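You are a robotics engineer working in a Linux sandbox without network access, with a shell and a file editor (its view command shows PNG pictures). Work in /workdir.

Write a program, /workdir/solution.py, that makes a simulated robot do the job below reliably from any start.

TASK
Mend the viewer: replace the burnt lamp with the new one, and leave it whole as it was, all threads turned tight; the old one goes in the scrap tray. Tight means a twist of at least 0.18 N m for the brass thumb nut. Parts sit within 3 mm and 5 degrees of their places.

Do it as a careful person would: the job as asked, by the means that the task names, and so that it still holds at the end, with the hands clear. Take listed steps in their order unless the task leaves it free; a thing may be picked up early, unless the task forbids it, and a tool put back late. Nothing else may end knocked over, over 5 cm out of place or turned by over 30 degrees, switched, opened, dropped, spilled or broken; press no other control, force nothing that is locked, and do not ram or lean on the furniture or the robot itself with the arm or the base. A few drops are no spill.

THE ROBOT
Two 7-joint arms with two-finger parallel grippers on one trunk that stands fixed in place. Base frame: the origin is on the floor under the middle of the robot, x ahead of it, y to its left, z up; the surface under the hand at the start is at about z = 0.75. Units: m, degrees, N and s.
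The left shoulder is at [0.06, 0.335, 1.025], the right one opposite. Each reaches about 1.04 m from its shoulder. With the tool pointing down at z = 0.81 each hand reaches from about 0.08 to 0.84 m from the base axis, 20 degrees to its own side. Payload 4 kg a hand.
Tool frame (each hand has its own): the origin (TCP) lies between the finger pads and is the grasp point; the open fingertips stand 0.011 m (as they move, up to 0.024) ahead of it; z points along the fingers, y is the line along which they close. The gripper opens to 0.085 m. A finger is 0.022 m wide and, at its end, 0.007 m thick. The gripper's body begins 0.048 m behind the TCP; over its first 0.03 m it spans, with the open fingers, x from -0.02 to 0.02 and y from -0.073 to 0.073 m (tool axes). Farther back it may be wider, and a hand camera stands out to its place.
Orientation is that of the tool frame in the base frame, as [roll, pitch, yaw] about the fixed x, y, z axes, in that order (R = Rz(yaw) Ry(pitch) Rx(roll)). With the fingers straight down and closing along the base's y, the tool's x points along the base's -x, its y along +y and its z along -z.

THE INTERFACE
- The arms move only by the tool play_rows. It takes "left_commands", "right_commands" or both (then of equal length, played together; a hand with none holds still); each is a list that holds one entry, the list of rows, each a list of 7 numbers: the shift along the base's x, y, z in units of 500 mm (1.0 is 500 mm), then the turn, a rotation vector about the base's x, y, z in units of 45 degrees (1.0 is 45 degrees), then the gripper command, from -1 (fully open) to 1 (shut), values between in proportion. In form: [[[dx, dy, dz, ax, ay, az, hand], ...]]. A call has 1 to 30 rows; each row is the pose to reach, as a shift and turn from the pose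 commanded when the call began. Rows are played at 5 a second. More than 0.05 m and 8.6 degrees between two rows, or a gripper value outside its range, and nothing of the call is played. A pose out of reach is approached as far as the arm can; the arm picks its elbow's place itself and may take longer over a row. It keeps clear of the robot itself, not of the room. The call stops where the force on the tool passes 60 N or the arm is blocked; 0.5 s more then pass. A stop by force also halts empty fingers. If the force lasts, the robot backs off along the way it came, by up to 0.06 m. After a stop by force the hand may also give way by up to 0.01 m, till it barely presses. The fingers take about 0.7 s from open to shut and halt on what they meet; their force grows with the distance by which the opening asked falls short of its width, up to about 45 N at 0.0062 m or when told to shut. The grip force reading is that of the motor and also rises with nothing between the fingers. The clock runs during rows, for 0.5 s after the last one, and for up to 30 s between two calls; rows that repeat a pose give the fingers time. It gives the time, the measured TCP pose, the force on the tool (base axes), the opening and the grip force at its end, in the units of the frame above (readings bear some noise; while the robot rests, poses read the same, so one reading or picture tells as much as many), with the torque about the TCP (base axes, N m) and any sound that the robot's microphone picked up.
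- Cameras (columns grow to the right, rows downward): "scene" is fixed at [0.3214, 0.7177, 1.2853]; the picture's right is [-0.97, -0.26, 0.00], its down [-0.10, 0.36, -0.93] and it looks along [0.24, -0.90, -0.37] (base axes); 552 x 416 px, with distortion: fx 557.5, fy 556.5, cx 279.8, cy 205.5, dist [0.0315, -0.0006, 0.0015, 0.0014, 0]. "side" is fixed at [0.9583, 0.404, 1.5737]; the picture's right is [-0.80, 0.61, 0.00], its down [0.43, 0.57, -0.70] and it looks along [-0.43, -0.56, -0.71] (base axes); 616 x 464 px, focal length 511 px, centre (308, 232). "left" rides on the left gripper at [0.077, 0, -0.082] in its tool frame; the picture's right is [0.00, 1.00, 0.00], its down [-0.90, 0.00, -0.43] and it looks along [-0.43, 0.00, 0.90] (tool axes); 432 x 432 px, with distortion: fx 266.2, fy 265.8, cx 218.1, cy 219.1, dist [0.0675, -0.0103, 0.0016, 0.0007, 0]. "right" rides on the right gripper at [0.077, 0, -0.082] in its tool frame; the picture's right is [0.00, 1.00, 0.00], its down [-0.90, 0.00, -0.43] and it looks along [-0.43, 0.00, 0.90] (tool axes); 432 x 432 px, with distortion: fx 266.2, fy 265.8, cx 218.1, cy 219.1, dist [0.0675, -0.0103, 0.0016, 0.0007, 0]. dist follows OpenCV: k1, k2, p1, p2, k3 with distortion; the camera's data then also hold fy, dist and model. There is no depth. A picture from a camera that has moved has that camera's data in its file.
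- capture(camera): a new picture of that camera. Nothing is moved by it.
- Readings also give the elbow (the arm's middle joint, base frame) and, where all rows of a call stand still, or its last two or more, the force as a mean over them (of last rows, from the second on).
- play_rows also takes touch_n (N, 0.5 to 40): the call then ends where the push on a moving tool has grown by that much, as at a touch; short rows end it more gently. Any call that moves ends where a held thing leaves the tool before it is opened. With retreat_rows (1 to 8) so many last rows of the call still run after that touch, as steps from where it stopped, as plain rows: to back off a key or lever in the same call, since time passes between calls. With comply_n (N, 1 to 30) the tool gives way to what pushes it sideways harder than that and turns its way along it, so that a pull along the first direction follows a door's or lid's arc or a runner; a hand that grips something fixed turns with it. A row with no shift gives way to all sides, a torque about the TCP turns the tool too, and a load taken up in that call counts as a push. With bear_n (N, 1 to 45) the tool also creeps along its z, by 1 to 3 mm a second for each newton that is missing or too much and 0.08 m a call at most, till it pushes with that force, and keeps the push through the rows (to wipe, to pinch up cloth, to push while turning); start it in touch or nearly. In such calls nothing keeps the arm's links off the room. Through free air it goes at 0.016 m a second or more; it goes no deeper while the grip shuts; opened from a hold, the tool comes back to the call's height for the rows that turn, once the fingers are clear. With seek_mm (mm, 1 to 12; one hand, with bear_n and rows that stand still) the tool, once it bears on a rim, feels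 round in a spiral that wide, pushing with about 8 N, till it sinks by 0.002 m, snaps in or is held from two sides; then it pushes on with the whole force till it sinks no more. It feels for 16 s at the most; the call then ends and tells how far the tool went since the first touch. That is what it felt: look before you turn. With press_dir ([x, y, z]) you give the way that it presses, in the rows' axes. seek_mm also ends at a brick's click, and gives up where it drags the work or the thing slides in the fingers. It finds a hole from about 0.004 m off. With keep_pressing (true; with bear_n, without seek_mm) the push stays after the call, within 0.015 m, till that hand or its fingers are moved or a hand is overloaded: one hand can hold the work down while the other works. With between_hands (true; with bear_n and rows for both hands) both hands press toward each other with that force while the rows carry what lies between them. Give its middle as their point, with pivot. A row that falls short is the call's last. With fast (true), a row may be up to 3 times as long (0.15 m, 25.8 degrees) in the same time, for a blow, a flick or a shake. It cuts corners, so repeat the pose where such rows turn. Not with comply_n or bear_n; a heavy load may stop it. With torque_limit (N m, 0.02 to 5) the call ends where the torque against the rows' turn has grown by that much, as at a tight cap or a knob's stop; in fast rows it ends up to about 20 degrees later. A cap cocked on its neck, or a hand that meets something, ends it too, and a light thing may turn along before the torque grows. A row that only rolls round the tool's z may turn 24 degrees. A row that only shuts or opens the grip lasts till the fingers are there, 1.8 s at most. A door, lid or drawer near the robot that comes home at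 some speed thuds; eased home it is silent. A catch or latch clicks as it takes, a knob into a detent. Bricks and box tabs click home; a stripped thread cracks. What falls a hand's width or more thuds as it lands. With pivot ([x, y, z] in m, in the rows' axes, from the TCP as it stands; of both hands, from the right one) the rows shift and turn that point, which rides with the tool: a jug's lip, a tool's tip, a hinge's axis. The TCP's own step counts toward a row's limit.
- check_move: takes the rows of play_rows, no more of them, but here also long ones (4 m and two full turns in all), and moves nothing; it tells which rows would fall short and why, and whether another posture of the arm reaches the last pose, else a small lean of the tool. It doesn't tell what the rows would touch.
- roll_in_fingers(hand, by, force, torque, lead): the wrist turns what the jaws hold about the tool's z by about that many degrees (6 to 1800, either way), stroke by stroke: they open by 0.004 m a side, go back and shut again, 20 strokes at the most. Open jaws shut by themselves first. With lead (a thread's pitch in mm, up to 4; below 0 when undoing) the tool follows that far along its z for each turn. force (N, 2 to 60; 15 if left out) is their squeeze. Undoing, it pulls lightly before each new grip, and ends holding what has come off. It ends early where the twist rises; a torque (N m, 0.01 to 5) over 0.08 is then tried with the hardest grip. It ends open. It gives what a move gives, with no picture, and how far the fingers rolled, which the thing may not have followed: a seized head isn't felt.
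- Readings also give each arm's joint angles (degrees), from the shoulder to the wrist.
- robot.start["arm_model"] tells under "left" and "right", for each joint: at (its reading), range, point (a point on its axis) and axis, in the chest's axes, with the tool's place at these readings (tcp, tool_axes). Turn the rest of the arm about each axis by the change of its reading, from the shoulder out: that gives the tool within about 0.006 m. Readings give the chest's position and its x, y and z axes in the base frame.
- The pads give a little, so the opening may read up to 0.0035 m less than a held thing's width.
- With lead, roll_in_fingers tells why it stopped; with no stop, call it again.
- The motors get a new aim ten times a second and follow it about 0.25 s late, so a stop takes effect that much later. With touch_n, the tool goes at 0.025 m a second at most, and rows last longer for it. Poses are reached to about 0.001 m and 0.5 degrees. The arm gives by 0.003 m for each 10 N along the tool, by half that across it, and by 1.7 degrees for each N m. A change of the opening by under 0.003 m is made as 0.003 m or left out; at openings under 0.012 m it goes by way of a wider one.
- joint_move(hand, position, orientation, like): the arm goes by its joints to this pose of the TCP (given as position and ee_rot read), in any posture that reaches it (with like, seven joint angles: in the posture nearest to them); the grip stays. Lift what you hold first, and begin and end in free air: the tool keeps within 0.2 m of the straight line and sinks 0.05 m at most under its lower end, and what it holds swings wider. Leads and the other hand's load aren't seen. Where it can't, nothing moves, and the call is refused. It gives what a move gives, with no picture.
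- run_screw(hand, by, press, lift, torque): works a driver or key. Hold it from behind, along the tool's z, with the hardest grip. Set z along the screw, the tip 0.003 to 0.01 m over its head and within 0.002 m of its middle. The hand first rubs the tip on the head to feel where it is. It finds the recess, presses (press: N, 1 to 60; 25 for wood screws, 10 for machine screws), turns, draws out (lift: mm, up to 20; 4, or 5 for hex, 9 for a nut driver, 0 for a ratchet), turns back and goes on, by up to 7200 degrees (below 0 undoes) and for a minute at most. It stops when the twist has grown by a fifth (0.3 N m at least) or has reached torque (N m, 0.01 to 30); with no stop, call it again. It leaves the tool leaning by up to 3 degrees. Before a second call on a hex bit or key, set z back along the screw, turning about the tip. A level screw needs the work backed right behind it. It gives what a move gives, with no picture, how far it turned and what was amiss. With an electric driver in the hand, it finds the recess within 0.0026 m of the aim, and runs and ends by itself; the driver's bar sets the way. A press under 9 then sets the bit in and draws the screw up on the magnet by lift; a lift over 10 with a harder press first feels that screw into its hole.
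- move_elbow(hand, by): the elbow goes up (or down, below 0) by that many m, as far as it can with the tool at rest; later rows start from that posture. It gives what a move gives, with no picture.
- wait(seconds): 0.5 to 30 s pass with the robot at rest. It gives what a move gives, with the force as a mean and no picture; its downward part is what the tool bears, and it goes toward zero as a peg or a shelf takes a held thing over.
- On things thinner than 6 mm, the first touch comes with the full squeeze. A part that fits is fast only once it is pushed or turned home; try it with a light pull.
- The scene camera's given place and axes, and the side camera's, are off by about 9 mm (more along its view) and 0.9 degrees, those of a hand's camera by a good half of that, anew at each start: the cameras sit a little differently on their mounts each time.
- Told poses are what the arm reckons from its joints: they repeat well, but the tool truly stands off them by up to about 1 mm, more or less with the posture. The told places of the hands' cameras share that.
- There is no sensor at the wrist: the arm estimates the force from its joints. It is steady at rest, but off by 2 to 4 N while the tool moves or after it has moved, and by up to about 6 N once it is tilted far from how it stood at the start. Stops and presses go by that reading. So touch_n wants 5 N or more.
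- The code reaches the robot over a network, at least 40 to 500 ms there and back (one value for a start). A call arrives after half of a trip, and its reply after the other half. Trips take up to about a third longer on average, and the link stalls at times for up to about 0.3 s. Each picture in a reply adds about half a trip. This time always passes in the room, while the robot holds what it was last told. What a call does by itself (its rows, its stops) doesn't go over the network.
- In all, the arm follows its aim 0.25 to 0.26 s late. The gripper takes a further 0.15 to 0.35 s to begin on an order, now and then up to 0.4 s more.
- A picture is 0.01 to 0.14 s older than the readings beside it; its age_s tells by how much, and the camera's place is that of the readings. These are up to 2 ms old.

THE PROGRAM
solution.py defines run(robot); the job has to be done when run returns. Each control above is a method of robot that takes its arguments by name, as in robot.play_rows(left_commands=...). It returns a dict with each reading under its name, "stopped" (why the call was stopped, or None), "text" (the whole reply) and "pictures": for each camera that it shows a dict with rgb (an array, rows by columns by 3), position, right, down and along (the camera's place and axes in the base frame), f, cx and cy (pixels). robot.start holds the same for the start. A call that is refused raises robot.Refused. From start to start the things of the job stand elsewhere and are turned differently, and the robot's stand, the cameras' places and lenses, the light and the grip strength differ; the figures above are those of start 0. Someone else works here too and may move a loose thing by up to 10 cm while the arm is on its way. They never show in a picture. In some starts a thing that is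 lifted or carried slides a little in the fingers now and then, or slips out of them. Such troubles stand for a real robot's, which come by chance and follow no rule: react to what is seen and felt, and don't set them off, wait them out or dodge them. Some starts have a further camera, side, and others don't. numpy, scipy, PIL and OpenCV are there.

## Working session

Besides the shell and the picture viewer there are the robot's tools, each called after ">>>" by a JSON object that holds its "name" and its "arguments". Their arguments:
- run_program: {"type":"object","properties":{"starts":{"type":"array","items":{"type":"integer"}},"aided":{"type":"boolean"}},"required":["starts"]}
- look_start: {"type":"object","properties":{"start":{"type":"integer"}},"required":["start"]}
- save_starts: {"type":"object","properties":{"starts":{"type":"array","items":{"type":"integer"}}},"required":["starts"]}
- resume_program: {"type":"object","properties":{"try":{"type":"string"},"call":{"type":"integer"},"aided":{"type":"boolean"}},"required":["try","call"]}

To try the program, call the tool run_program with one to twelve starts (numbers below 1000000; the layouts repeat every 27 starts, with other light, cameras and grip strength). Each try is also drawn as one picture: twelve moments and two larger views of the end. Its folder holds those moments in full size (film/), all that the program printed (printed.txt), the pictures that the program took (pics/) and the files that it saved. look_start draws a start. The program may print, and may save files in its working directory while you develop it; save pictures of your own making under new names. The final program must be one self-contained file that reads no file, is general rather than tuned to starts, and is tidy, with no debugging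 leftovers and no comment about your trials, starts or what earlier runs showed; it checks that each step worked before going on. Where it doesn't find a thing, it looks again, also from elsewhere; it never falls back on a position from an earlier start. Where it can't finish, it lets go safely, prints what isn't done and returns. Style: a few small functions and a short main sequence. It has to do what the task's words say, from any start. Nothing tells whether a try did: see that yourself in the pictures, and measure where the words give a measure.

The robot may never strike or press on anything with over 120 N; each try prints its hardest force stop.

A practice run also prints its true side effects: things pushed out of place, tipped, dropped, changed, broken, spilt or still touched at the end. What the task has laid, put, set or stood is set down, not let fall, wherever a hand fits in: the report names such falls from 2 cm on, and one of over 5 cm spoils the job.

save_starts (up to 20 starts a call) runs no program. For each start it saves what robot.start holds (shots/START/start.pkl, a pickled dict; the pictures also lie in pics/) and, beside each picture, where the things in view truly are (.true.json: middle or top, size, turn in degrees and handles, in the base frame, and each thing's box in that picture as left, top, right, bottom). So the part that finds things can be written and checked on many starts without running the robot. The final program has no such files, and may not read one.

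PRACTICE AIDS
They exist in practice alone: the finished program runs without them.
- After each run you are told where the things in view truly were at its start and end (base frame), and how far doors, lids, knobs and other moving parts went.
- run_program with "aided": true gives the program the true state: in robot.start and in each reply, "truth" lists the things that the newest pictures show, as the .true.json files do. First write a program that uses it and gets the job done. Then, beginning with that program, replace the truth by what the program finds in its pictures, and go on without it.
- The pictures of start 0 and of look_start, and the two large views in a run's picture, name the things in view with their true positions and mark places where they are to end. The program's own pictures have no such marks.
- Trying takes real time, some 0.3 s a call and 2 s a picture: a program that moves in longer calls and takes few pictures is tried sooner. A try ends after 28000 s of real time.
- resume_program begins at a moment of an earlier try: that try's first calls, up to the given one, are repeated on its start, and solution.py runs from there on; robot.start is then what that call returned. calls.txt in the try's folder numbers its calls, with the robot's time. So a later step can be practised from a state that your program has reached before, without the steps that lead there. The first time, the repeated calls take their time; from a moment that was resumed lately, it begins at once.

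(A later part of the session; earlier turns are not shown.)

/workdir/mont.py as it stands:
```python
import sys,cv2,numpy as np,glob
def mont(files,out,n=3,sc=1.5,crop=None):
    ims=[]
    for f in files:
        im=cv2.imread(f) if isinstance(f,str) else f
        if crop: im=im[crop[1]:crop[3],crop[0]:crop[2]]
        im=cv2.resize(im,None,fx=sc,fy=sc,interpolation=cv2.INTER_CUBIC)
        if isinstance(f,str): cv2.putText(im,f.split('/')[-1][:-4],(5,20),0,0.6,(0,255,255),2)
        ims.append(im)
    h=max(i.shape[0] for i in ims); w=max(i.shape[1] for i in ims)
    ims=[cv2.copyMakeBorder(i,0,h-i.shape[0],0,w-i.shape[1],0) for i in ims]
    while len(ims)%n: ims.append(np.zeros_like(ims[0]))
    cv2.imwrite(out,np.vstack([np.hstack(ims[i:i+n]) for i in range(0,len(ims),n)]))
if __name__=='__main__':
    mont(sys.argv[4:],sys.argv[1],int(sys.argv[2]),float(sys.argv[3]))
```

```bash
cd /workdir && cat src/f_job.py
```

```text
# ---------------------------------------------------------------- the work

NUDGES = 0.001 * np.array([(0, 0, 0), (0, 0, 0), (1, 0, 0), (-1, 0, 0), (0, 1, 0), (0, -1, 0)])
TWIST = 0.24      # N m; a nut that resists this is tight
STILL = 0.0025    # one picture can't tell a smaller shift of the viewer from none


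class Job:
    def __init__(self, robot):
        self.robot, self.arm, self.bench = robot, Arm(robot), Bench()
        self.held, self.grip, self.imprint = None, None, None

    def hold(self, part, grip=None):
        self.held, self.grip = part, grip
        self.arm.least_gap = grip.width - 0.008 if part else 0.0
        self.arm.steer_by(grip.tip if part else self.arm.tip)

    def travel(self, point, yaw, lean):
        """Go to the point, or as close above it as is safe, over whatever stands between."""
        arm, opening = self.arm, 0.0 if self.held else OPEN
        if arm.cramped and not self.held:
            arm.go_home()
        body = hand_hull(self.grip.width if self.held else OPEN)
        if self.held:
            body = np.vstack([body, self.held.body(self.grip.pose(self.held))])
        heights = grown(self.bench.heights(self.held), 0.0175)
        path = [(arm.state(), arm.aim)]
        path += arm.leg(arm.state(), 0.02 if self.held else 0.03, point=point, yaw=yaw, lean=lean, opening=opening)
        lacks = [0.022 - headroom(carry(pose, body), heights) for _, pose in path]
        levels = np.array([state['point'][2] for state, _ in path])
        safe = ndimage.maximum_filter1d(levels + lacks, 3)
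        levels = np.maximum(levels, np.minimum(np.maximum.accumulate(safe), np.maximum.accumulate(safe[::-1])[::-1]))
        legs = [{**state, 'point': at(state['point'], level)} for (state, _), level in zip(path, levels)]
        if levels[0] > arm.point[2] + 0.003:
            arm.go(point=legs[0]['point'], step=0.012 if self.held else 0.025)
        arm.move(*legs[1:])

    # ------------------------------------------------------------ looking

    def picture(self):
        shot = self.robot.capture(camera='left')['pictures']['left']
        if self.held:
            self.held.pose = self.arm.pose @ self.grip.pose(self.held)
        return Picture(shot, self.arm.pose, self.arm.gap, self.bench.mount)

    def look(self, point, yaw, lean):
        """A picture from this point; a long part in the hand is held aside so that it hides less."""
        if self.held and not self.held.round:
            sides = [point + spin(yaw).apply((0.03, y, 0)) for y in (-0.085, 0.085)]
            point = min(sides, key=lambda side: apart(side, SHOULDER))
        self.travel(point, yaw, lean)
        return self.picture()

    def overview(self, *places):
        """Pictures from high above these places."""
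        points = [at(place, 1.08) for place in places]
        points.sort(key=lambda point: point[1], reverse=bool(self.arm.point[1] > 0))
        return [self.look(point, heading(point - SHOULDER) / 2 + 180, 12.0) for point in points]

    def strip(self, x):
        return self.overview(*((x, y) for y in (0.22, 0.0, -0.22)))

    def views(self, point, distance, stands):
        """Pictures with the fingers pointing at the point, from these yaws and leans."""
        stands = sorted(stands, reverse=bool(self.arm.yaw > np.mean(stands, axis=0)[0]))
        stands = [(np.maximum(point - tool_turn(yaw, lean).apply(distance * UP), (0, RIGHT_EDGE, 0)), yaw, lean)
                  for yaw, lean in stands]
        free = [stand for stand in stands if not hemmed_in(tool_pose(*stand, self.arm.tip)[0])]
        return [self.look(*stand) for stand in free or stands]

    def confirm(self, picture, thing):
        """Fit a thing to a picture of where it should be. It counts as lost if it isn't there."""
        bench = self.bench
        group, others = bench.scene(thing)
        lead, pose, culprit = group[0], group[0].pose, group[0]
        score = refine([picture], group, others, LEVEL, spans=(4, 3, 2) if lead is bench.base else (8, 5, 3, 2))
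        if score > SURE and thing.seated:
            score, culprit = agreement([picture], [thing], bench.things(thing)), thing
        note_fit('confirm', thing, score, thing.pose if thing is not lead else pose); note('shift %.1f' % (1e3 * lead.shift(pose))) if lead is bench.base and lead.shift(pose) > 0.0012 else 0  #D
        if score < SURE or lead is bench.base and lead.shift(pose) < STILL:
            bench.put(lead, pose)
        if score < SURE:
            culprit.lose()
            raise Failed(f'the {culprit.name} is not where it should be')

    def look_closely(self, thing):
        """Look at a guess from three sides and settle how the thing lies. Gives how well it fits."""
        bench, body = self.bench, thing.body()
        point = body.mean(axis=0)
        middle = heading(point - SHOULDER) + 180 + 25 * np.sin(2 * len(self.arm.snags))
        pictures = self.views(point, 0.1 + thing.kind.size, [(middle - 75, -12), (middle, 12), (middle + 75, -12)])
        places = [place for place in bench.patches(pictures, thing) if apart(place, point) < 0.04 + thing.kind.size]
        score, pose = bench.guesses(pictures, thing, [at(thing.waist(), body[:, 2].min()), *places[:2]])[0]
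        bench.put(thing, pose)
        if thing.seat is not None:
            score = bench.try_leaning(pictures, thing, score)
            thing.tumbled |= thing.tilt() > 15
            if thing.tumbled:
                bench.right_way_up(pictures, thing)
            score = max(score, bench.try_seat(pictures, thing, score))
        note_fit('close', thing, score, pose)  #D
        return score

    def sightings(self, thing, last, pictures):
        """Likely poses of a thing: round its last place first, then all over the bench."""
        bench = self.bench
        by_seat = thing.seat is not None and last is not None and apart(last[:3, 3], bench.seat_of(thing)[:3, 3]) < 0.01
        for x in (None, 0.54, 0.42, 0.64):
            pictures = self.strip(x) if x else pictures or self.overview(last[:3, 3])
            guesses = bench.guesses(pictures, thing, bench.patches(pictures, thing))
            if by_seat and not x:
                guesses.insert(0, (1, bench.seat_of(thing)))
            note('search', thing.name, x, [(round(float(score), 2), pose[:3, 3].round(3).tolist()) for score, pose in guesses])  #D
            yield from (pose for score, pose in guesses[:3] if score > 0.15)
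            bench.put(thing, last)

    def search(self, thing, pictures=None):
        """Find a thing anew. A doubtful fit is taken only if no good one turns up."""
        bench, last = self.bench, thing.pose
        best = SURE, last, False
        thing.lose()
        try:
            for pose in self.sightings(thing, last, pictures):
                bench.put(thing, pose)
                try:
                    best = max(best, (self.look_closely(thing), thing.pose, thing.seated), key=lambda fit: fit[0])
                except Failed:
                    self.arm.go_home()
                thing.seated = False
                if best[0] > GOOD:
                    break
        finally:
            bench.put(thing, last)
        score, pose, thing.seated = best
        bench.tray.lost |= thing.tumbled    # what falls may knock it
        if score == SURE:
            thing.misses += 1
            raise (Hopeless if thing.misses > 1 else Failed)(f'the {thing.name} is not to be found')
        end_for_end = last is not None and not thing.round and not thing.seated and pose[:3, 0] @ last[:3, 0] < 0
        bench.put(thing, pose @ frame(rot=spin(180 * end_for_end)))
        thing.lost, thing.misses = False, 0

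    def survey(self):
        """Find the viewer, true up the camera on it, then find the tray, the new lamp and the free mat."""
        bench, far = self.bench, []
        for x in (0.54, 0.62, 0.46):
            far += self.strip(x)
            for score, pose in bench.guesses(far[-3:], bench.base, bench.patches(far[-3:], bench.base))[:1]:
                bench.put(bench.base, pose)
                point = bench.base.place
                yaws = np.clip(yaws_at(point, heading(pose[:3, 0]) + np.arange(45, 360, 90)), *yaws_at(point)[[0, -1]])
                close = self.views(point, 0.225, [(yaw, 0.0) for yaw in yaws])
                score = bench.calibrate(close, far)
                note_fit('calibrated', bench.base, score, pose); note(bench.mount)  #D
                if score > 0.45:
                    bench.note_free(close + far)
                    self.search(bench.tray, far)
                    self.search(bench.new_lamp, far)
                    bench.note_free([])
                    bench.in_reach &= grown(np.uint8(bench.free), 0.005) > 0
                    return
                bench.mount[:] = np.eye(4)
        raise Hopeless('the viewer is not to be found')

    def check_hold(self, picture):
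        """Allow for a slide of the held part in the fingers. Gives how far it has moved since the last look."""
        part, before = self.held, self.held.pose
        self.hold(part, self.imprint.grip_in(picture))
        part.pose = self.arm.pose @ self.grip.pose(part)
        note_fit('held', part, 0, before)  #D
        return part.shift(before)

    # ------------------------------------------------------------ threads

    def swing(self, nut):
        """The yaws between which the hand can turn the nut and stay true to its axis."""
        middle, lean = heading(nut.place - SHOULDER) + 180, nut_lean(nut, nut.pose)
        half = max([30] + [half for half in range(30, 136, 5)
                           if tool_pose(nut.waist(), middle + half, lean, grip_on(nut, 0, lean).tip)[1] < 3.2])
        return middle - half, middle + half

    def regrip(self, nut, yaw):
        """Let go of the nut, wind the hand to this yaw and grip it again."""
        arm, lean = self.arm, nut_lean(nut, nut.pose)
        grip = grip_on(nut, yaw, lean)
        self.hold(None)
        arm.go(opening=grip.width + SLACK)
        arm.steer_by(grip.tip)
        arm.move({'point': nut.waist() + (0.015 if lean else 0.003) * UP, 'lean': lean},
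                 {'yaw': yaw, 'turn': 8 if lean else 23}, {}, {'point': nut.waist(), 'step': 0.008})
        self.close_on(nut, grip)

    def turn(self, nut, yaw, pace, **options):
        """Turn the held nut to this yaw, following its thread. False if the turn was stopped."""
        arm, start = self.arm, self.arm.yaw

        def height(end):
            return np.clip(nut.seat[2, 3] + (end - start) / 360 * PITCH, NUT_DOWN, NUT_UP)

        point = arm.point + (height(yaw) - nut.seat[2, 3]) * UP
        done = arm.play([{'point': point, 'yaw': yaw, 'turn': min(pace, 6) if arm.lean else pace}], **options)
        nut.seat[2, 3] = height(arm.yaw)
        self.bench.put(self.bench.base, self.bench.base.pose)
        return done

    def pulls_free(self):
        start, height = self.arm.point, self.arm.height()
        for lift, least in ((0.004, 0.0008), (0.009, 0.006)):
            self.arm.go(point=start + lift * UP)
            if self.arm.height() < height + least:
                self.arm.go(point=start)
                return False
        return True

    def unscrew(self, nut):
        low, high = self.swing(nut)
        for _ in range(int(3600 / (high - low))):
            self.turn(nut, high, 23)
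            if nut.seat[2, 3] > NUT_UP - 0.0008 and self.pulls_free():
                nut.seat[2, 3] = NUT_UP
                return
            self.regrip(nut, low)
        raise Failed('the nut does not come off')

    def run_down(self, nut):
        """Turn the nut down as far as it came up and no farther, or it would pull the bridge askew."""
        low, high = self.swing(nut)
        for stroke in range(int(3600 / (high - low))):
            self.turn(nut, max(low, self.arm.yaw - (nut.seat[2, 3] - NUT_DOWN) / PITCH * 360), 23 if stroke else 8)
            if nut.seat[2, 3] < NUT_DOWN + 0.0001:
                return
            self.regrip(nut, high)
        raise Failed('the nut does not run down')

    def tighten(self, nut):
        """Turn slowly till the nut has resisted three times running, then on till the pads slip round it."""
        (low, high), resisted = self.swing(nut), 0
        for _ in range(int(1500 / (high - low)) + 7):
            self.regrip(nut, high)
            resisted = 0 if self.turn(nut, low, 6, torque_limit=TWIST) else resisted + 1
            note('tighten', resisted, round(high - self.arm.yaw))  #D
            if resisted >= 3 and self.arm.yaw > high - 30:
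                for _ in range(2):
                    self.regrip(nut, high)
                    self.turn(nut, high - 60, 6)
                nut.tight = True
                return
        raise Failed('the nut does not tighten')

    # ------------------------------------------------------------ handling

    def close_on(self, part, grip):
        self.arm.go(opening=0.0)
        if abs(self.arm.gap - grip.width + 0.0005) > (0.004 if part.tilt() < 6 else 0.006):
            part.lose()
            raise Failed(f'the fingers missed the {part.name}')
        self.hold(part, grip)

    def taking(self, part, goal):
        way = Planner(self.bench, part, self.arm).taking(goal)
        if not way:
            raise Failed(f'there is no room to take the {part.name}')
        self.arm.steer_by(way[3].tip)
        return way[1:]

    def grasp(self, part, goal):
        arm, (yaw, lean, _) = self.arm, self.taking(part, goal)
        self.confirm(self.look(part.waist() + 0.06 * UP, yaw, lean), part)
        yaw, lean, grip = self.taking(part, goal)
        if abs(yaw - arm.yaw) > 10 or abs(lean - arm.lean) > 5:
            self.travel(part.waist() + 0.06 * UP, yaw, lean)
        arm.go(point=at(part.waist(), arm.point[2]), yaw=yaw, lean=lean, opening=grip.width + SLACK)
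        if not arm.lower(part.waist()):
            part.lost = not part.seated
            raise Failed(f'the fingers met something on the way to the {part.name}')
        self.close_on(part, grip)

    def shove(self, part, start, end, yaw, lean):
        """Push a part toward the open mat with shut fingers."""
        arm, part.lost = self.arm, True
        arm.steer_by(FINGERTIP)
        self.travel(start, yaw, lean)
        arm.go(opening=0.0)
        if arm.lower(start):
            arm.play([{'point': end, 'step': 0.005}], touch_n=8)
        arm.snags.append(arm.target)
        arm.go(point=arm.point + 0.2 * (start - arm.point))
        arm.go(point=at(arm.point, part.body()[:, 2].max() + 0.03))

    def lift_off(self, part):
        """Free the gripped part and note how it looks in the fingers."""
        if part.name == 'nut' and part.seated:
            self.unscrew(part)
        lay_loose = not part.seated and part.tilt() < 6
        part.seated = part.tight = part.buried = False
        picture, others, pose = self.picture(), self.bench.scene(part)[1], part.pose
        if part is self.bench.plate and lay_loose:    # the fingers can't feel if it was moved lengthwise
            fit, part.pose = refine([picture], [part], others, SNUG, spans=(3, 2)), pose
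            note('plate check %.2f' % fit)  #D
            if fit < SURE:
                self.hold(None)
                part.lose()
                raise Failed('the plate is not gripped in its middle')
        self.imprint = Imprint(picture, part, self.grip, others)

    def descend(self, point, within=0.002):
        """Bring the held part's waist over this point and down to it, with the part level."""
        arm = self.arm
        arm.go(point=at(point, max(point[2], arm.point[2])), lean=self.grip.lean)
        if arm.point[2] > point[2] + 0.001 and not arm.lower(point, within=within):
            raise Failed(f'the {self.held.name} met something on its way down')

    def slips_in(self, part, point):
        """Lower the held part till its waist is at this point. True if it went all the way."""
        arm = self.arm
        if part.name == 'nut':
            arm.lower(point - 0.002 * UP, 0.0015)
            return arm.height() < point[2] + 0.003
        if not arm.lower(point + (part.mouth() - 0.005) * UP, 0.0015, 7) or self.check_hold(self.picture()) > 0.003:
            return False
        arm.lower(point)
        self.check_hold(self.picture())
        return part.waist()[2] < point[2] + 0.003 and part.tilt() < 6

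    def insert(self, part):
        """Put the held part onto its post or ring, feeling for the way in."""
        bench, arm, point = self.bench, self.arm, part.waist(self.bench.seat_of(part))
        self.descend(point + (part.mouth() + 0.01) * UP)
        for nudge in NUDGES:
            self.check_hold(self.picture())
            self.descend(point + nudge + (part.mouth() + 0.004) * UP)
            if self.slips_in(part, point + nudge):
                part.seated = True
                return bench.put(bench.base, bench.base.pose)
            note('nudge', part.name)  #D
            arm.go(point=at(arm.point, point[2] + part.mouth() + 0.01), step=0.01)
        bench.base.lost = True
        raise Failed(f'the {part.name} does not go into its place')

    def set_down(self, part, pose, support):
        arm, place = self.arm, part.waist(pose)
        self.check_hold(self.picture())
        point = part.waist(Planner(self.bench, part, arm).resting(self.grip, place, arm.yaw, support))
        self.descend(point, within=0.012 if len(arm.snags) < 3 else 0.04)    # it may have swung round in the fingers
        part.pose = arm.pose @ self.grip.pose(part)
        part.pose = part.resting(part.waist(), squared(part.rot), support)

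    def landing(self, part, goal):
        way = Planner(self.bench, part, self.arm).landing(self.grip, goal)
        if not way:
            raise Failed(f'there is no room to set down the {part.name}')
        return way[1:]

    def place(self, goal):
        part, bench = self.held, self.bench
        if goal != ASIDE:
            pose, yaw = self.landing(part, goal)
            picture = self.look(part.waist(pose) + (part.mouth() + 0.03) * UP, yaw, self.grip.lean)
            self.check_hold(picture)
            self.confirm(picture, bench.base if goal == SEAT else bench.tray)
        pose, yaw = self.landing(part, goal)
        self.travel(part.waist(pose), yaw, self.grip.lean)
        if goal == SEAT:
            self.insert(part)
            if part.name == 'nut':
                self.run_down(part)
        else:
            self.set_down(part, pose, TABLE + TRAY_FLOOR * (goal == TRAY))

    def release(self, part):
        """Let go of the part and see that it stands where it was put."""
        self.let_go()
        picture = self.look(part.waist() + 0.06 * UP, self.arm.yaw, self.arm.lean)
        try:
            self.confirm(picture, part)
        except Failed:
            part.lose()
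            raise
        if self.bench.has_arrived(part, TRAY):
            self.confirm(picture, self.bench.tray)

    def let_go(self):
        self.hold(None)
        self.arm.go(opening=min(OPEN, max(self.arm.gap + SLACK, self.arm.opening)))

    def sort_out(self):
        """Untwist the arm, find what is not known and set aside what a mishap has left in the hand."""
        part = self.held
        if part and (part.seated or self.arm.gap < self.arm.least_gap):
            part.pose, part.tumbled = self.arm.pose @ self.grip.pose(part), True
            part.lose()
            self.hold(None)
        if not self.held and not self.arm.opening:
            self.let_go()
        if self.arm.cramped:
            self.arm.go_home()
        if self.bench.new_lamp.pose is None:
            self.survey()
        while lost := [thing for thing in self.bench.things() if thing.lost]:
            self.search(lost[0])
        if self.held:
            self.place(ASIDE)
            self.release(part)

    def get_at(self, part):
        """Make a part that can't be gripped accessible: clear away what lies on it or beside it, or push it out."""
        bench, arm = self.bench, self.arm
        way = not part.seated and cheapest(Planner(bench, part, arm).shoves())
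        loose = [other for other in bench.neighbours(part) if Planner(bench, other, arm).taking(ASIDE)]
        covers = [other for other in reversed(bench.stack)
                  if other.seated and not part.seated and apart(part.place, bench.base.place) < 0.15]
        note('shove', part.name, way, len(loose), len(covers))  #D
        if way and not loose and (len(arm.snags) < 6 or not covers):
            self.shove(part, *way[1:])
        elif loose or covers:
            part.buried = True
            self.advance((loose or covers)[0], ASIDE)
            part.lost = not part.seated
        else:
            part.lose()
            raise Failed(f'there is no room to take the {part.name}')

    def advance(self, part, goal):
        """Take a part one stage toward its goal. One that lies over is first stood up on the mat."""
        planner, lay_over = Planner(self.bench, part, self.arm), part.tilt() > 45
        goal = next((goal for goal in (goal, ASIDE) if planner.taking(goal)), None)
        note('==', part.name, goal)  #D
        if not goal:
            return self.get_at(part)
        self.grasp(part, goal)
        if goal == TIGHT:
            self.tighten(part)
        else:
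            self.lift_off(part)
            self.place(goal)
        self.release(part)
        part.lost = lay_over and goal == ASIDE

    def mend(self):
        """Work through the steps, starting over when something slips, jams or has been moved."""
        tries = Counter()
        while steps := self.bench.steps_left():
            part, goal = step = steps[0]
            if not tries[step]:
                self.arm.snags.clear()
            tries[step] += 1
            if tries[step] > 20:
                raise Hopeless(f'the {part.name} could not be set {goal}')
            try:
                self.sort_out()
                if self.bench.steps_left()[:1] == [step]:
                    self.advance(part, goal)
            except (Failed, self.robot.Refused) as mishap:
                print(f'Starting over: {mishap}.')
                note('!! mishap', mishap)  #D
                self.arm.snags.append(self.arm.target)

    def withdraw(self):
        """Set down what the hand still holds and take the hand up and away."""
        for step in (lambda: self.held and not self.held.seated and self.place(ASIDE), self.let_go,
                     lambda: self.travel(at(self.arm.point, max(1.06, self.arm.point[2])), self.arm.yaw, 0.0)):
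            try:
                step()
            except (Failed, self.robot.Refused) as mishap:
                print(f'While withdrawing: {mishap}.')


def run(robot):
    job = Job(robot)
    try:
        park_right_arm(robot, job.arm)
        job.mend()
    except Hopeless as why:
        note(traceback.format_exc())  #D
        left = ', '.join(f'{part.name} {goal}' for part, goal in job.bench.steps_left())
        print(f'Stopped, because {why}. Not done: {left}.')
    job.withdraw()
```

```bash
cd /workdir && cat src/c_arm.py; cat t38.py t39.py; python3 t38.py 027_start215
```

```text
# ---------------------------------------------------------------- moving

def tool_turn(yaw, lean):
    """Fingers down; a positive lean takes the wrist away from the camera's side."""
    return Rot.from_euler('yz', [180 + lean, yaw], degrees=True)


def wound(yaw, point):
    """The same yaw within the wrist's one turn, whose middle has the camera on the far side."""
    bearing = heading(point - SHOULDER)
    return bearing + (yaw - bearing) % 360


def off_middle(yaw, point):
    return abs(yaw - heading(point - SHOULDER) - 180)


def overreach(wrist, along):
    """About the tilt (rad) that the tool lacks, if the wrist is too far away or, with the elbow up, bent too far."""
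    reach = wrist - SHOULDER
    length = np.linalg.norm(reach)
    droop = np.arccos(np.clip((length ** 2 + FOREARM ** 2 - UPPER_ARM ** 2) / (2 * length * FOREARM), -1, 1))
    return max((length - REACH) / 0.36, (np.arccos(reach @ along / length) - droop - np.radians(BEND)) / 3)


def tool_pose(point, yaw, lean, tip):
    """The tool's pose that puts tip at the point, and its tilt toward the shoulder for lack of reach."""
    axis = np.cross(point - SHOULDER, UP)
    axis, turn, tilt = axis / np.linalg.norm(axis), tool_turn(yaw, lean), 0.0
    for _ in range(8):
        rot = Rot.from_rotvec(axis * tilt) * turn
        short = overreach(point + rot.apply(WRIST - tip), rot.apply(UP))
        if short < 3e-5:
            break
        tilt += short
    return frame(point - rot.apply(tip), rot), np.degrees(tilt)


def hemmed_in(pose):
    """True if the wrist would come too near the other hand or its own shoulder."""
    wrist = carry(pose, WRIST)
    return apart(wrist, RIGHT_HAND) < 0.16 or np.linalg.norm(wrist - SHOULDER) < FOLDED


def turn_between(a, b):
    return Rot.from_matrix(b[:3, :3] @ a[:3, :3].T).as_rotvec(degrees=True)


class Arm:
    """The left arm, steered by a point of the tool (tip), a yaw, a lean and an opening."""

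    def __init__(self, robot):
        self.robot, self.tip, self.lean, self.opening = robot, PAD, 0.0, OPEN
        self.least_gap, self.target, self.snags, self.cramped = 0.0, np.eye(4), [], True
        self.read(robot.start)
        self.follow()

    def read(self, reply):
        self.pose = frame(reply['left_position'], Rot.from_euler('xyz', reply['left_ee_rot'], degrees=True))
        joints = np.array(reply['left_joint angles'])
        self.gap, self.wrist = reply['left_finger_gap'], joints[6]
        self.cramped |= joints[5] < 0 or abs(joints[[0, 2]]).max() > 120 or 'out of reach' in reply.get('text', '')

    def follow(self):
        """Take the measured pose as the commanded one, as the robot does after a stop."""
        self.aim, self.point = self.pose, carry(self.pose, self.tip)
        about = heading(self.point - SHOULDER) - self.wrist
        self.yaw = about + (heading(self.pose[:3, 1]) - 90 - about) % 360

    def state(self):
        return {'point': self.point, 'yaw': self.yaw, 'lean': self.lean, 'opening': self.opening}

    def steer_by(self, tip):
        self.tip, self.point = tip, carry(self.aim, tip)

    def leg(self, start, step=0.035, turn=8.0, **goal):
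        """Evenly spaced states from start to the goal, none farther apart than a row allows."""
        end = {**start, **goal}
        change = {key: end[key] - start[key] for key in start}
        count = 1 + int(max(np.linalg.norm(change['point']) / step, abs(change['yaw']) / turn) - 1e-6)
        while True:
            states = [{key: start[key] + change[key] * k / count for key in start} for k in range(count + 1)]
            poses = [tool_pose(state['point'], state['yaw'], state['lean'], self.tip)[0] for state in states]
            if all(np.linalg.norm(turn_between(a, b)) < turn + 0.05 and np.linalg.norm((b - a)[:3, 3]) < 0.045
                   for a, b in zip(poses, poses[1:])):
                return [({**state, 'opening': end['opening']}, pose) for state, pose in zip(states[1:], poses[1:])]
            count += 1 + count // 10

    def rejoin(self):
        """The steps from the commanded pose to the one that the state stands for; they differ after a stop."""
        turn = turn_between(self.aim, tool_pose(self.point, self.yaw, self.lean, self.tip)[0])
        count, start = int(np.linalg.norm(turn) / 5 + 0.95), Rot.from_matrix(self.aim[:3, :3])
        rots = [Rot.from_rotvec(turn * (k + 1) / count, degrees=True) * start for k in range(count)]
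        return [(self.state(), frame(self.point - rot.apply(self.tip), rot)) for rot in rots]

    def rows(self, path):
        """The path as the robot takes it: shifts and turns from the commanded pose."""
        rows, turned = [], np.zeros(3)
        for state, pose in path:
            short = turn_between(self.aim, pose)
            long = short * (1 - 360 / (np.linalg.norm(short) + 1e-9))
            turned = min(short, long, key=lambda way: np.linalg.norm(way - turned))
            grip = np.clip(1 - 2 * state['opening'] / OPEN, -1, 1)
            rows.append(np.r_[(pose - self.aim)[:3, 3] / 0.5, turned / 45, grip].tolist())
        return rows

    def play(self, legs, **options):
        """Play the legs one after the other. False if the robot stopped short."""
        state, path = self.state(), self.rejoin()
        for leg in legs:
            path += self.leg(state, **leg)
            state, self.target = path[-1]
        for first in range(0, len(path), 30):
            stretch = path[first:first + 30]
            reply = self.robot.play_rows(left_commands=[self.rows(stretch)], **options)
            self.read(reply)
            state, self.aim = stretch[-1]
            self.point, self.yaw, self.lean, self.opening = state.values()
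            note_move(self, reply, legs, options)  #D
            short = bool(reply['stopped']) or 'out of reach' in reply['text']
            if short:
                self.lean = min(stretch, key=lambda row: np.linalg.norm(row[1] - self.pose))[0]['lean']
                self.follow()
            if self.gap < self.least_gap:
                raise Failed('the part slipped out of the fingers')
            if short:
                return False
        return True

    def move(self, *legs):
        if not self.play(legs):
            raise Failed('the arm was stopped')

    def go(self, **goal):
        self.move(goal)

    def lower(self, point, step=0.005, touch=10, within=0.002):
        """Go down to the point, stopping at a touch. True if it got there, or nearly."""
        return self.play([{'point': point, 'step': step}], touch_n=touch) or self.height() < point[2] + within

    def go_home(self):
        """Rise and take an untwisted posture: a twisted arm can't turn the hand as planned."""
        if not self.play([{'point': self.point + 0.05 * UP}, {'point': at(self.point, 1.1), 'lean': 0.0}]):
            self.play([{'point': SHOULDER + (0.42, 0.02, 0.1), 'lean': 0.0}])
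        with suppress(self.robot.Refused):
            self.read(self.robot.joint_move(hand='left', **HOME))
        self.lean, self.cramped = 0.0, False
        self.follow()
        note('home', self.point, self.yaw)  #D

    def height(self):
        return carry(self.pose, self.tip)[2]


def park_right_arm(robot, left):
    """Draw the right arm back. Its elbow goes up first, so that it doesn't swing out to the side."""
    for _ in range(3):
        with suppress(robot.Refused):
            robot.move_elbow(hand='right', by=0.1)
        with suppress(robot.Refused):
            if not robot.joint_move(hand='right', **PARKED)['stopped']:
                return
        left.go_home()
    raise Hopeless('the right arm cannot be drawn back')
from off import *
import sys
last=None
for n,(name,kw,r) in enumerate(calls('runs/'+sys.argv[1])):
    for t in r.get('truth') or []:
        if 'leaflet' in t['name'] and 'centre' in t and (last is None or np.linalg.norm(np.subtract(t['centre'],last))>0.003):
            last=t['centre']; print(n,r.get('t'),t)
from off import *
import pickle,glob
out={}
for d in sorted(glob.glob('runs/01[4-9]_*')+glob.glob('runs/02*_*')):
    try: f=open(d+'/calls.pkl','rb')
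    except: continue
    seen=[];n=0;free=None
    while True:
        try: name,kw,r=pickle.load(f)
        except EOFError: break
        if name=='capture':
            n+=1
            if n==17 and 'state' in r and 'free' in r['state']: free=r['state']['free']; things=r['state']['things']
        for t in r.get('truth') or []:
            if 'leaflet' in t['name'] and 'centre' in t: seen.append((*t['centre'],t['yaw'],*t['size']))
    if not seen: continue
    seen=np.array(seen); m=np.linalg.norm(seen[:,:3]-seen[0,:3],axis=1).max()
    if m>0.0015: print(d,'moved %.3f'%m)
    if free is not None: out[d[5:]]=(free,seen[0],things)
pickle.dump(out,open('v/free.pkl','wb')); a=np.array([v[1] for v in out.values()]); print(len(out),a.min(0),a.max(0))
7 22.5 {'name': 'leaflet', 'centre': [0.816, -0.145, 0.883], 'size': [0.42, 0.193, 0.265], 'yaw': -78.0, 'tilt': 0, 'foot_top_z': [0.75, 1.015]}
184 506.3 {'name': 'leaflet', 'centre': [0.826, -0.142, 0.883], 'size': [0.42, 0.193, 0.265], 'yaw': -80.0, 'tilt': 0, 'foot_top_z': [0.75, 1.015]}
```

```bash
cd /workdir && cat off.py; cat lg.sh; ls runs/027_start215; grep -n "" runs/027_start215/log.txt | awk -F: '1' | grep -nE "==|plan|mishap" | head -40
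```

```text
"""offline helpers"""
import json,cv2,numpy as np,glob,os,re
from mont import mont
G={'note':lambda *a:None,'note_move':lambda *a:None}
def loadsrc(names=None):
    src=''.join(open(f).read() for f in sorted(glob.glob('/workdir/src/[a-y]_*.py')))
    exec(compile(src,'src','exec'),G); return G
loadsrc(); globals().update(G)
np.set_printoptions(suppress=True,precision=4,linewidth=200)
NOM=None
def shot(path):
    d=json.load(open(path[:-4]+'.json')); d['rgb']=cv2.imread(path)[...,::-1].copy(); return d
def tool_of(d):
    cam=frame(d['position'],Rot.from_matrix(np.column_stack([d['right'],d['down'],d['along']])))
    a=np.arctan2(0.077,0.16); m=np.column_stack([[0,1,0],[-np.cos(a),0,-np.sin(a)],[-np.sin(a),0,np.cos(a)]])
    return cam@np.linalg.inv(frame([0.077,0,-0.082],Rot.from_matrix(m)))
def pic(path,gap,mount):
    d=shot(path); p=Picture(d,tool_of(d),gap,mount); p.rgb=d['rgb']; return p
def draw(p,group,others=(),sc=2,crop=None,hand=False):
    im=cv2.resize(p.rgb[...,::-1],None,fx=sc,fy=sc,interpolation=cv2.INTER_CUBIC)
    im=(255*(im/255.)**0.75).astype(np.uint8)
    pts,_=p.edges(list(group),list(others)); px=(p.project(pts)+0.5)*sc-0.5
    for q in px: cv2.circle(im,tuple(int(v*16) for v in q),16,(0,0,255),-1,cv2.LINE_AA,4)
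    if hand:
        for s in p.hand.solids:
            for q in (p.project(carry(p.hand.pose,s.edges(np.array([1,0,0.]))[0]))+0.5)*sc: cv2.circle(im,tuple(int(v) for v in q),1,(255,0,255),-1)
    if crop:
        c=px.mean(0).astype(int) if len(px) else np.array(im.shape[:2])//2; im=cv2.getRectSubPix(im,(crop,crop),tuple(map(float,c)))
    return im
def viewer(x,y,yaw,names=('diffuser','plate','sleeve','bridge','nut')):
    b=Thing('base',pose=frame([x,y,TABLE],spin(yaw))); g=[b]
    for n,s in [('burnt lamp',(0,0,.022)),('diffuser',(0,0,.022)),('plate',(0,0,.058)),('sleeve',(.07,0,.07)),('sleeve',(-.07,0,.07)),('bridge',(0,0,.12)),('nut',(.07,0,.132)),('nut',(-.07,0,.132))]:
        if n in names: t=Thing(n,s); t.pose=b.pose@t.seat; g.append(t)
    return g

import pickle
def calls(folder):
    out=[]
    with open(folder+'/calls.pkl','rb') as f:
        while True:
            try: out.append(pickle.load(f))
            except EOFError: break
    return out
def decode(p):
    p=dict(p); p['rgb']=cv2.imdecode(np.frombuffer(p['rgb'],np.uint8),1); return p
def pose_of(r): return frame(r['left_position'], Rot.from_euler('xyz', r['left_ee_rot'], degrees=True))
def pictures_of(folder,mount,which=None):
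    cs=calls(folder); last=cs[0][2]; out=[]; k=0
    for n,kw,r in cs:
        if 'left_position' in r: last=r
        if n=='capture':
            if which is None or k in which:
                s=decode(r['pictures']['left']); p=Picture(s,pose_of(last),last['left_finger_gap'],mount); p.rgb=s['rgb']; p.truth=r.get('truth'); out.append(p)
            k+=1
    return out
def true(truth,name): return [t for t in truth if t['name'].endswith(name)]

def moments(folder):
    """yield (index, picture, bench, held, grip, truth) for every capture, with the program's state then"""
    cs=calls(folder); last=cs[0][2]; k=-1
    for n,kw,r in cs:
        if 'left_position' in r: last=r
        if n!='capture': continue
        k+=1; st=r['state']
        def make(r=r,last=last,st=st):
            b=Bench(); b.mount[:]=st['mount']; b.free=np.unpackbits(st['free']).reshape(CELLS).astype(bool)
            for t,(pose,seated,lost,seat) in zip((b.base,b.tray,*b.parts),st['things']): t.pose,t.seated,t.lost,t.seat=pose,seated,lost,seat
            s=decode(r['pictures']['left']); p=Picture(s,pose_of(last),last['left_finger_gap'],b.mount); p.rgb=s['rgb']; p.truth=r.get('truth'); p.tool=pose_of(last); p.gap=last['left_finger_gap']
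            held=None if st['held'] is None else b.parts[st['held']]; grip=st['grip'] and Grip(*st['grip'])
            if held: held.pose=p.tool@grip.pose(held)
            return p,b,held,grip
        yield k,st,make
#!/bin/bash
# lg.sh folder [from-pattern]: compact log without moves
grep -v '^  m \|^plan\|^ *\[\|^  pic' runs/$1/log.txt | cut -c1-${W:-170} | sed 's/  */ /g'
calls.pkl
calls.txt
film
film.png
log.txt
pics
printed.txt
solution.py
38:38:plan nut aside ((np.float64(0.19598257781516967), np.float64(118.991995026284), 0.0), array([0.    , 0.    , 0.0161]), 0.03, np.float64(-7.0167092985348775e-15))
39:39:== nut aside
40:40:plan nut aside ((np.float64(0.19598257781516967), np.float64(118.991995026284), 0.0), array([0.    , 0.    , 0.0161]), 0.03, np.float64(-7.0167092985348775e-15))
44:44:plan nut aside ((np.float64(0.0021084964598033296), np.float64(118.991995026284), 0.0), array([0.    , 0.    , 0.0161]), 0.03, np.float64(-7.0167092985348775e-15))
98:98:plan nut aside ((np.float64(2.901651706147157), np.float64(124.22813154284316), 0.0), array([0.    , 0.    , 0.0161]), 0.03, np.float64(-7.0167092985348775e-15))
99:99:== nut aside
100:100:plan nut aside ((np.float64(2.901651706147157), np.float64(124.22813154284316), 0.0), array([0.    , 0.    , 0.0161]), 0.03, np.float64(-7.0167092985348775e-15))
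104:104:plan nut aside ((np.float64(2.730107969232843), np.float64(124.22813154284316), 0.0), array([0.    , 0.    , 0.0161]), 0.03, np.float64(-7.0167092985348775e-15))
158:158:plan bridge aside ((np.float64(0.0050275419065206415), np.float64(179.62804423263913), 0), array([0.    , 0.    , 0.0107]), 0.034, np.float64(-7.016709298534875e-15))
159:159:== bridge aside
160:160:plan bridge aside ((np.float64(0.0050275419065206415), np.float64(179.62804423263913), 0), array([0.    , 0.    , 0.0107]), 0.034, np.float64(-7.016709298534875e-15))
164:164:plan bridge aside ((np.float64(0.004283630371798895), np.float64(179.62804423263913), 0), array([0.    , 0.    , 0.0107]), 0.034, np.float64(-7.016709298534875e-15))
180:180:plan sleeve aside ((np.float64(0.7020160099474269), np.float64(148.991995026284), 0), array([0.    , 0.    , 0.0138]), 0.02, np.float64(-7.016709298534876e-15))
181:181:== sleeve aside
182:182:plan sleeve aside ((np.float64(0.7020160099474269), np.float64(148.991995026284), 0), array([0.    , 0.    , 0.0138]), 0.02, np.float64(-7.016709298534876e-15))
186:186:plan sleeve aside ((np.float64(0.6999999999999948), np.float64(148.991995026284), 0), array([0.    , 0.    , 0.0138]), 0.02, np.float64(-7.016709298534876e-15))
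202:202:plan sleeve aside ((np.float64(2.0419213774477525), np.float64(154.22813154284316), 10), array([0.    , 0.    , 0.0156]), 0.02, np.float64(10.000000000000005))
203:203:== sleeve aside
204:204:plan sleeve aside ((np.float64(2.0419213774477525), np.float64(154.22813154284316), 10), array([0.    , 0.    , 0.0156]), 0.02, np.float64(10.000000000000005))
208:208:plan sleeve aside ((np.float64(2.033465114362066), np.float64(154.22813154284316), 10), array([0.    , 0.    , 0.0156]), 0.02, np.float64(10.000000000000005))
224:224:plan plate aside ((np.float64(0.14318074990986343), np.float64(89.62804423263911), 0), array([0.    , 0.    , 0.0164]), 0.05, np.float64(-7.016709298534876e-15))
225:225:== plate aside
226:226:plan plate aside ((np.float64(0.14318074990986343), np.float64(89.62804423263911), 0), array([0.    , 0.    , 0.0164]), 0.05, np.float64(-7.016709298534876e-15))
230:230:plan plate aside ((np.float64(0.02243683837514166), np.float64(89.62804423263911), 0), array([0.    , 0.    , 0.0164]), 0.05, np.float64(-7.016709298534876e-15))
247:247:plan diffuser aside ((np.float64(0.017755217720956864), np.float64(128.81171834611195), 0), array([0.    , 0.    , 0.0106]), 0.054, np.float64(-7.016709298534875e-15))
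248:248:== diffuser aside
249:249:plan diffuser aside ((np.float64(0.017755217720956864), np.float64(128.81171834611195), 0), array([0.    , 0.    , 0.0106]), 0.054, np.float64(-7.016709298534875e-15))
253:253:plan diffuser aside ((np.float64(0.00013178102873294246), np.float64(128.81171834611195), 0), array([0.    , 0.    , 0.0106]), 0.054, np.float64(-7.016709298534875e-15))
270:270:plan burnt lamp into the tray ((np.float64(2.794672587652425), np.float64(128.81171834611195), 10), array([0.   , 0.   , 0.019]), 0.03, np.float64(10.000000000000007))
271:271:== burnt lamp into the tray
272:272:plan burnt lamp into the tray ((np.float64(2.794672587652425), np.float64(128.81171834611195), 10), array([0.   , 0.   , 0.019]), 0.03, np.float64(10.000000000000007))
276:276:plan burnt lamp into the tray ((np.float64(2.7594257142679774), np.float64(128.81171834611195), 10), array([0.   , 0.   , 0.019]), 0.03, np.float64(10.000000000000007))
299:299:plan new lamp into its place ((np.float64(0.2688826151878427), np.float64(140.9318257322522), 0), array([0.    , 0.    , 0.0171]), 0.03, np.float64(-7.016709298534875e-15))
300:300:== new lamp into its place
301:301:plan new lamp into its place ((np.float64(0.2688826151878427), np.float64(140.9318257322522), 0), array([0.    , 0.    , 0.0171]), 0.03, np.float64(-7.016709298534875e-15))
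305:305:plan new lamp into its place ((np.float64(0.2679392881097398), np.float64(140.91512909290515), 0), array([0.    , 0.    , 0.0171]), 0.03, np.float64(-7.016709298534876e-15))
336:336:plan diffuser into its place ((np.float64(0.15183378296919467), np.float64(210.17492122316318), 0), array([0.    , 0.    , 0.0106]), 0.054, np.float64(5.093701861412409e-07))
337:337:== diffuser into its place
338:338:plan diffuser into its place ((np.float64(0.15183378296919467), np.float64(210.17492122316318), 0), array([0.    , 0.    , 0.0106]), 0.054, np.float64(5.093701861412409e-07))
342:342:plan diffuser into its place ((np.float64(0.13568447200283135), np.float64(210.14927311548746), 0), array([0.    , 0.    , 0.0106]), 0.054, np.float64(5.092438270939294e-07))
```

```bash
cd /workdir && cat src/a_base.py
```

```text
"""Mend the viewer: take it apart, swap the lamp, build it up again and tighten the nuts.

The left arm does the work. Its hand camera finds the parts by fitting their known shapes to the
pictures, and a height map of the bench decides how the hand may stand and travel.
"""
from collections import Counter, namedtuple
from contextlib import suppress
from functools import cache, cached_property
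from itertools import product

import cv2
import numpy as np
from scipy import ndimage
from scipy.optimize import least_squares
from scipy.spatial.transform import Rotation as Rot

TABLE = 0.75
UP = np.array([0.0, 0.0, 1.0])
SHOULDER = np.array([0.06, 0.335, 1.025])
WRIST = np.array([0.0, 0.0, -0.3095])      # in the tool frame
PAD = np.array([0.0, 0.0, 0.012])          # where the pads bear, in the tool frame
RIGHT_HAND = np.array([0.24, -0.3, 1.2])   # where the other hand waits
RIGHT_EDGE = -0.41                         # the left hand stays this side of the wall
HOME = {'position': [0.45, 0.2, 1.12], 'orientation': [180, 0, 0], 'like': [15, 12, -5, 80, 0, 88, -5]}
PARKED = {'position': RIGHT_HAND.tolist(), 'orientation': [180, 0, 140], 'like': [10, -17, 0, 92, 0, 105, 130]}
UPPER_ARM, FOREARM = 0.421, 0.314
FOLDED, REACH = 0.265, 0.724               # the least and the most from the shoulder to the wrist
BEND = 107                                 # how far the wrist bends
OPEN = 0.085
POST_X, POST_TOP, RING_TOP = 0.07, 0.141, 0.028    # in the viewer's frame
NUT_DOWN, NUT_UP, PITCH = 0.132, 0.139, 0.00125    # a nut's height when tight and at the thread's end
TRAY_FLOOR = 0.003
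ASIDE, TRAY, SEAT, TIGHT = 'aside', 'into the tray', 'into its place', 'tight'


class Failed(Exception):
    """A step did not work, but may be tried again."""


class Hopeless(Exception):
    """The job can't be finished."""


# ---------------------------------------------------------------- geometry

def frame(position=(0, 0, 0), rot=Rot.identity()):
    pose = np.eye(4)
    pose[:3, :3], pose[:3, 3] = rot.as_matrix(), position
    return pose


def twist(six):
    return frame(six[:3], Rot.from_rotvec(six[3:]))


def carry(pose, points):
    return np.asarray(points) @ pose[:3, :3].T + pose[:3, 3]


def spin(yaw):
    return Rot.from_euler('z', yaw, degrees=True)


def at(point, z):
    return np.array([point[0], point[1], z])


def heading(vector):
    return np.degrees(np.arctan2(vector[1], vector[0]))


def apart(a, b):
    return np.linalg.norm(np.asarray(a)[..., :2] - np.asarray(b)[:2], axis=-1)


def squared(rot):
    """The nearest turn that leaves one of a thing's own axes upright."""
    up = rot.inv().apply(UP)
    axis = np.sign(up) * (abs(up) == abs(up).max())
    return Rot.from_rotvec(np.cross(rot.apply(axis), UP)) * rot


def around(angles):
    return np.column_stack([np.cos(angles), np.sin(angles), 0 * angles])


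class Solid:
    """An upright box (half sizes a, b) or cylinder (radius a) in a thing's own frame."""

    def __init__(self, colour, low, high, a, b=None, x=0.0, y=0.0, holes=(), wall=None):
        self.colour, self.wall = colour, wall or colour
        self.low, self.high, self.a, self.b, self.holes = low, high, a, b, holes
        self.middle = np.array([x, y, 0.0])
        if b:
            self.corners = np.array([[a, b, 0], [-a, b, 0], [-a, -b, 0], [a, -b, 0]])
        else:
            self.corners = a * around(np.arange(20) * np.pi / 10)
        self.sides = np.roll(self.corners, -1, axis=0) - self.corners
        normals = np.cross(self.sides, UP) / np.linalg.norm(self.sides, axis=1)[:, None]
        self.normals = np.vstack([normals, UP, -UP])
        self.offsets = np.r_[np.sum(normals * (self.corners + self.middle), axis=1), high, -low]

    def holds(self, points):
        return np.all(points @ self.normals.T < self.offsets, axis=1)

    def hides(self, points, eye):
        """Which points the solid hides from the eye."""
        outside = points @ self.normals.T - self.offsets + 0.0003
        rate = (eye - points) @ self.normals.T
        crossing = -outside / np.where(abs(rate) < 1e-12, 1e-12, rate)
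        enter = np.max(np.where(rate < 0, crossing, 0), axis=1)
        return enter < np.min(np.where(rate < 0, 1, crossing), axis=1)

    def rim(self, count):
        """Points round the outline, with its direction there."""
        if self.b:
            shares = (np.arange(count) + 0.5) / count
            points = self.corners[:, None] + shares[:, None] * self.sides[:, None]
            return points.reshape(-1, 3) + self.middle, np.repeat(self.sides, count, axis=0)
        ring = around(np.arange(3 * count) * 2 * np.pi / (3 * count))
        return self.a * ring + self.middle, np.cross(UP, ring)

    def edges(self, eye):
        """Points and directions of the edges and outlines that the eye may see."""
        points, along = self.rim(10)
        long = np.linalg.norm(along, axis=1) > 0.01
        lines = [(points[long] + z * UP, along[long]) for z in (self.low, self.high)]
        ring = around(np.arange(24) * np.pi / 12)
        for x, radius, z in self.holes:
            lines.append((radius * ring + self.middle + (x, 0, z), np.cross(UP, ring)))
        feet = self.corners
        if not self.b:
            grazing = np.arccos(min(1, self.a / apart(eye, self.middle)))
            feet = self.a * around(np.radians(heading(eye - self.middle)) + np.array([-grazing, grazing]))
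        for z in np.arange(self.low + 0.002, self.high, max(0.004, (self.high - self.low) / 10)):
            lines.append((feet + self.middle + z * UP, feet * 0 + UP))
        return [np.vstack(part) for part in zip(*lines)]

    def faces(self, lying):
        """Points on the faces, with the colour that each should show. Metal ends mirror the mat when they lie."""
        outline = self.rim(5)[0]
        inner = np.vstack([self.middle + share * (outline - self.middle) for share in (0.65, 0.85)])
        for x, radius, _ in self.holes:
            inner = inner[np.linalg.norm(inner - self.middle - (x, 0, 0), axis=1) > radius + 0.001]
        ends = np.vstack([inner + z * UP for z in (self.low, self.high)])
        walls = np.vstack([outline + z * UP for z in np.linspace(self.low, self.high, 4)[1:3]])
        return [(None if lying and self.wall != self.colour else self.colour, ends), (self.wall, walls)]


def bored(radius, *levels, xs=(0.0,)):
    return [(x, radius, z) for x in xs for z in levels]


# colour and size: the patch that a thing makes in a picture. tips: how far over it may lie.
# waist, width and room: where a part is gripped, how wide it is there, and how far under that the fingers may go.
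Kind = namedtuple('Kind', 'solids colour size tips waist width room', defaults=(0, 0, 0))
ENDS = (-POST_X, POST_X)
PATTERNED_END = {'new lamp': 1, 'diffuser': -1}    # the diodes are on top, the opening is underneath
KINDS = {
    'base': Kind([Solid('teal', 0, 0.022, 0.095, 0.045),
                  Solid('black', 0.022, RING_TOP, 0.022, holes=bored(0.016, RING_TOP)),
                  *(Solid(None, 0.022, POST_TOP, 0.004, x=x) for x in ENDS)], 'teal', 0.08, [0]),
    'tray': Kind([Solid('blue', 0, TRAY_FLOOR, 0.046, 0.036),
                  *(Solid(None, 0.037, 0.038, 0.056, 0.0002, y=y) for y in (-0.0575, 0.0575)),
                  *(Solid(None, 0.037, 0.038, 0.0002, 0.046, x=x) for x in (-0.0675, 0.0675))], 'blue', 0.05, [0]),
    'new lamp': Kind([Solid('pale', 0, 0.026, 0.015, wall='other')], 'other', 0.014, [0, 90], 0.015, 0.03, 0.006),
    'burnt lamp': Kind([Solid('other', 0, 0.026, 0.015)], 'other', 0.014, [0, 90], 0.015, 0.03, 0.006),
    'diffuser': Kind([Solid('pale', 0, 0.036, 0.027, holes=bored(0.023, 0))],
                     'pale', 0.024, [0, 90], 0.021, 0.054, 0.009),
    'plate': Kind([Solid('pale', 0, 0.012, 0.085, 0.025,
                         holes=bored(0.016, 0, 0.012) + bored(0.005, 0, 0.012, xs=ENDS))],
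                  'pale', 0.045, [0], 0.007, 0.05, 0.004),
    'sleeve': Kind([Solid('black', 0, 0.05, 0.01, holes=bored(0.005, 0, 0.05))],
                   'black', 0.014, [0, 90], 0.032, 0.02, 0.01),
    'bridge': Kind([Solid('teal', 0, 0.012, 0.085, 0.018, holes=bored(0.005, 0, 0.012, xs=ENDS)),
                    Solid('black', 0.012, 0.028, 0.014), Solid('black', 0.028, 0.062, 0.017, 0.017)],
                   'black', 0.02, [0, 90], 0.046, 0.034, 0.012),
    'nut': Kind([Solid(None, 0, 0.005, 0.009, holes=bored(0.004, 0)),
                 Solid('brass', 0.005, 0.015, 0.015, holes=bored(0.004, 0.015), wall='other')],
                'brass', 0.013, [0, 90, 180], 0.01, 0.03, 0.007),
}


def fingertip(gap):
    """How far the fingertips stand ahead of the TCP."""
    return np.sqrt(0.057 ** 2 - (gap / 2 - 0.005) ** 2) - 0.033


def fingers(gap):
    tip, wide = fingertip(gap), 0.05 + 0.27 * gap
    solids = [Solid(None, -0.08, -0.048, 0.02, 0.04)]
    for side in (-1, 1):
        for low, high, a, inner, outer in ((tip - 0.04, tip, 0.011, gap / 2, gap / 2 + 0.008),
                                           (-0.05, tip - 0.026, 0.014, gap / 2 + 0.002, gap / 2 + 0.024),
                                           (-0.08, -0.03, 0.02, gap / 2 + 0.004, wide)):
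            solids.append(Solid(None, low, high, a, (outer - inner) / 2, y=side * (outer + inner) / 2))
    return solids


HOUSING = [Solid(None, -0.12, -0.076, 0.02, 0.025, x=0.082), Solid(None, -0.12, -0.076, 0.015, 0.022, x=-0.042),
           Solid(None, -0.3, -0.08, 0.045), Solid(None, -0.12, -0.09, 0.02, 0.025, x=0.045)]


def hull(solids):
    """Points on the solids, close enough together to test them against the height map."""
    points = []
    for solid in solids:
        outline = solid.rim(2 + int(max(solid.a, solid.b or 0) / 0.005))[0]
        outline = np.vstack([outline, solid.corners + solid.middle, (outline + solid.middle) / 2])
        levels = np.linspace(solid.low, solid.high, 2 + int((solid.high - solid.low) / 0.03))
        points += [outline + z * UP for z in levels]
    return np.vstack(points)


class Thing:
    """Something on the bench. A part also knows its seat in the viewer's frame."""

    def __init__(self, name, seat=None, solids=None, pose=None):
        self.name, self.kind, self.pose = name, KINDS.get(name), pose
        self.solids = solids or self.kind.solids
        self.round, self.length = not self.solids[0].b, self.solids[-1].high
        self.seat = None if seat is None else frame(seat)
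        self.seated, self.misses = seat is not None, 0
        self.tight = self.lost = self.tumbled = self.buried = False

    @cached_property
    def hull(self):
        return hull(self.solids)

    @property
    def place(self):
        return self.pose[:3, 3]

    @property
    def rot(self):
        return Rot.from_matrix(self.pose[:3, :3])

    def waist(self, pose=None):
        return carry(self.pose if pose is None else pose, self.kind.waist * UP)

    def body(self, pose=None):
        return carry(self.pose if pose is None else pose, self.hull)

    def shift(self, pose):
        """How far any of its points lies from where it would in this pose."""
        return np.linalg.norm(self.body() - self.body(pose), axis=1).max()

    def lose(self):
        """Give up what is known of it: it has to be found anew."""
        self.lost, self.seated = True, False

    def on_posts(self):
        return bool(self.seat[0, 3]) or not self.round

    def mouth(self):
        """How far above its seat the part first meets its post or ring."""
        return (POST_TOP if self.on_posts() else RING_TOP) - self.seat[2, 3]

    def tilt(self):
        return np.degrees(np.arccos(np.clip(self.pose[2, 2], -1, 1)))

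    def lying(self):
        return 45 < self.tilt() < 135

    def resting(self, place, rot, support=TABLE):
        """Its pose when it lies on a level support, turned like this, with its waist over the place."""
        return frame(at(place - rot.apply(self.kind.waist * UP), support - rot.apply(self.hull)[:, 2].min()), rot)

    def turns(self):
        """The ways in which it may lie on a level support."""
        return [Rot.from_euler('xz', [tip, yaw], degrees=True) for tip in self.kind.tips
                for yaw in (range(0, 360, 15) if tip == 90 else [0] if self.round else range(0, 180, 10))]

    def own(self, points):
        """The points in its own frame."""
        return carry(np.linalg.inv(self.pose), points)

    def hides(self, points, eye):
        points, eye = self.own(points), self.own(eye)
        return np.any([solid.hides(points, eye) for solid in self.solids], axis=0)

    def overlaps(self, others):
        """True if much of it would lie inside these things."""
        core = carry(self.pose, np.vstack([0.7 * solid.corners + solid.middle + z * UP for solid in self.solids
                                           for z in np.linspace(solid.low, solid.high, 5)[1:4]]))
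        inside = [solid.holds(other.own(core)) for other in others for solid in other.solids]
        return bool(inside) and np.any(inside, axis=0).mean() > 0.4


class Tray(Thing):
    """Its flared walls hide what lies beside it."""
    MOUTH = Solid(None, 0.037, 0.038, 0.0675, 0.0575)

    def walls(self, points):
        """How high its walls stand over these points; 0 where there is none."""
        rise = np.linalg.norm(np.maximum(0, abs(self.own(points)[..., :2]) - (0.046, 0.036)), 4, axis=-1) / 0.58
        return (TABLE + rise) * (abs(rise - 0.02) < 0.018)

    def hides(self, points, eye):
        points = self.own(points)
        outside = np.any(abs(points[:, :2]) > (0.048, 0.038) + 0.58 * points[:, 2:], axis=1)
        return outside & self.MOUTH.hides(points, self.own(eye))
```

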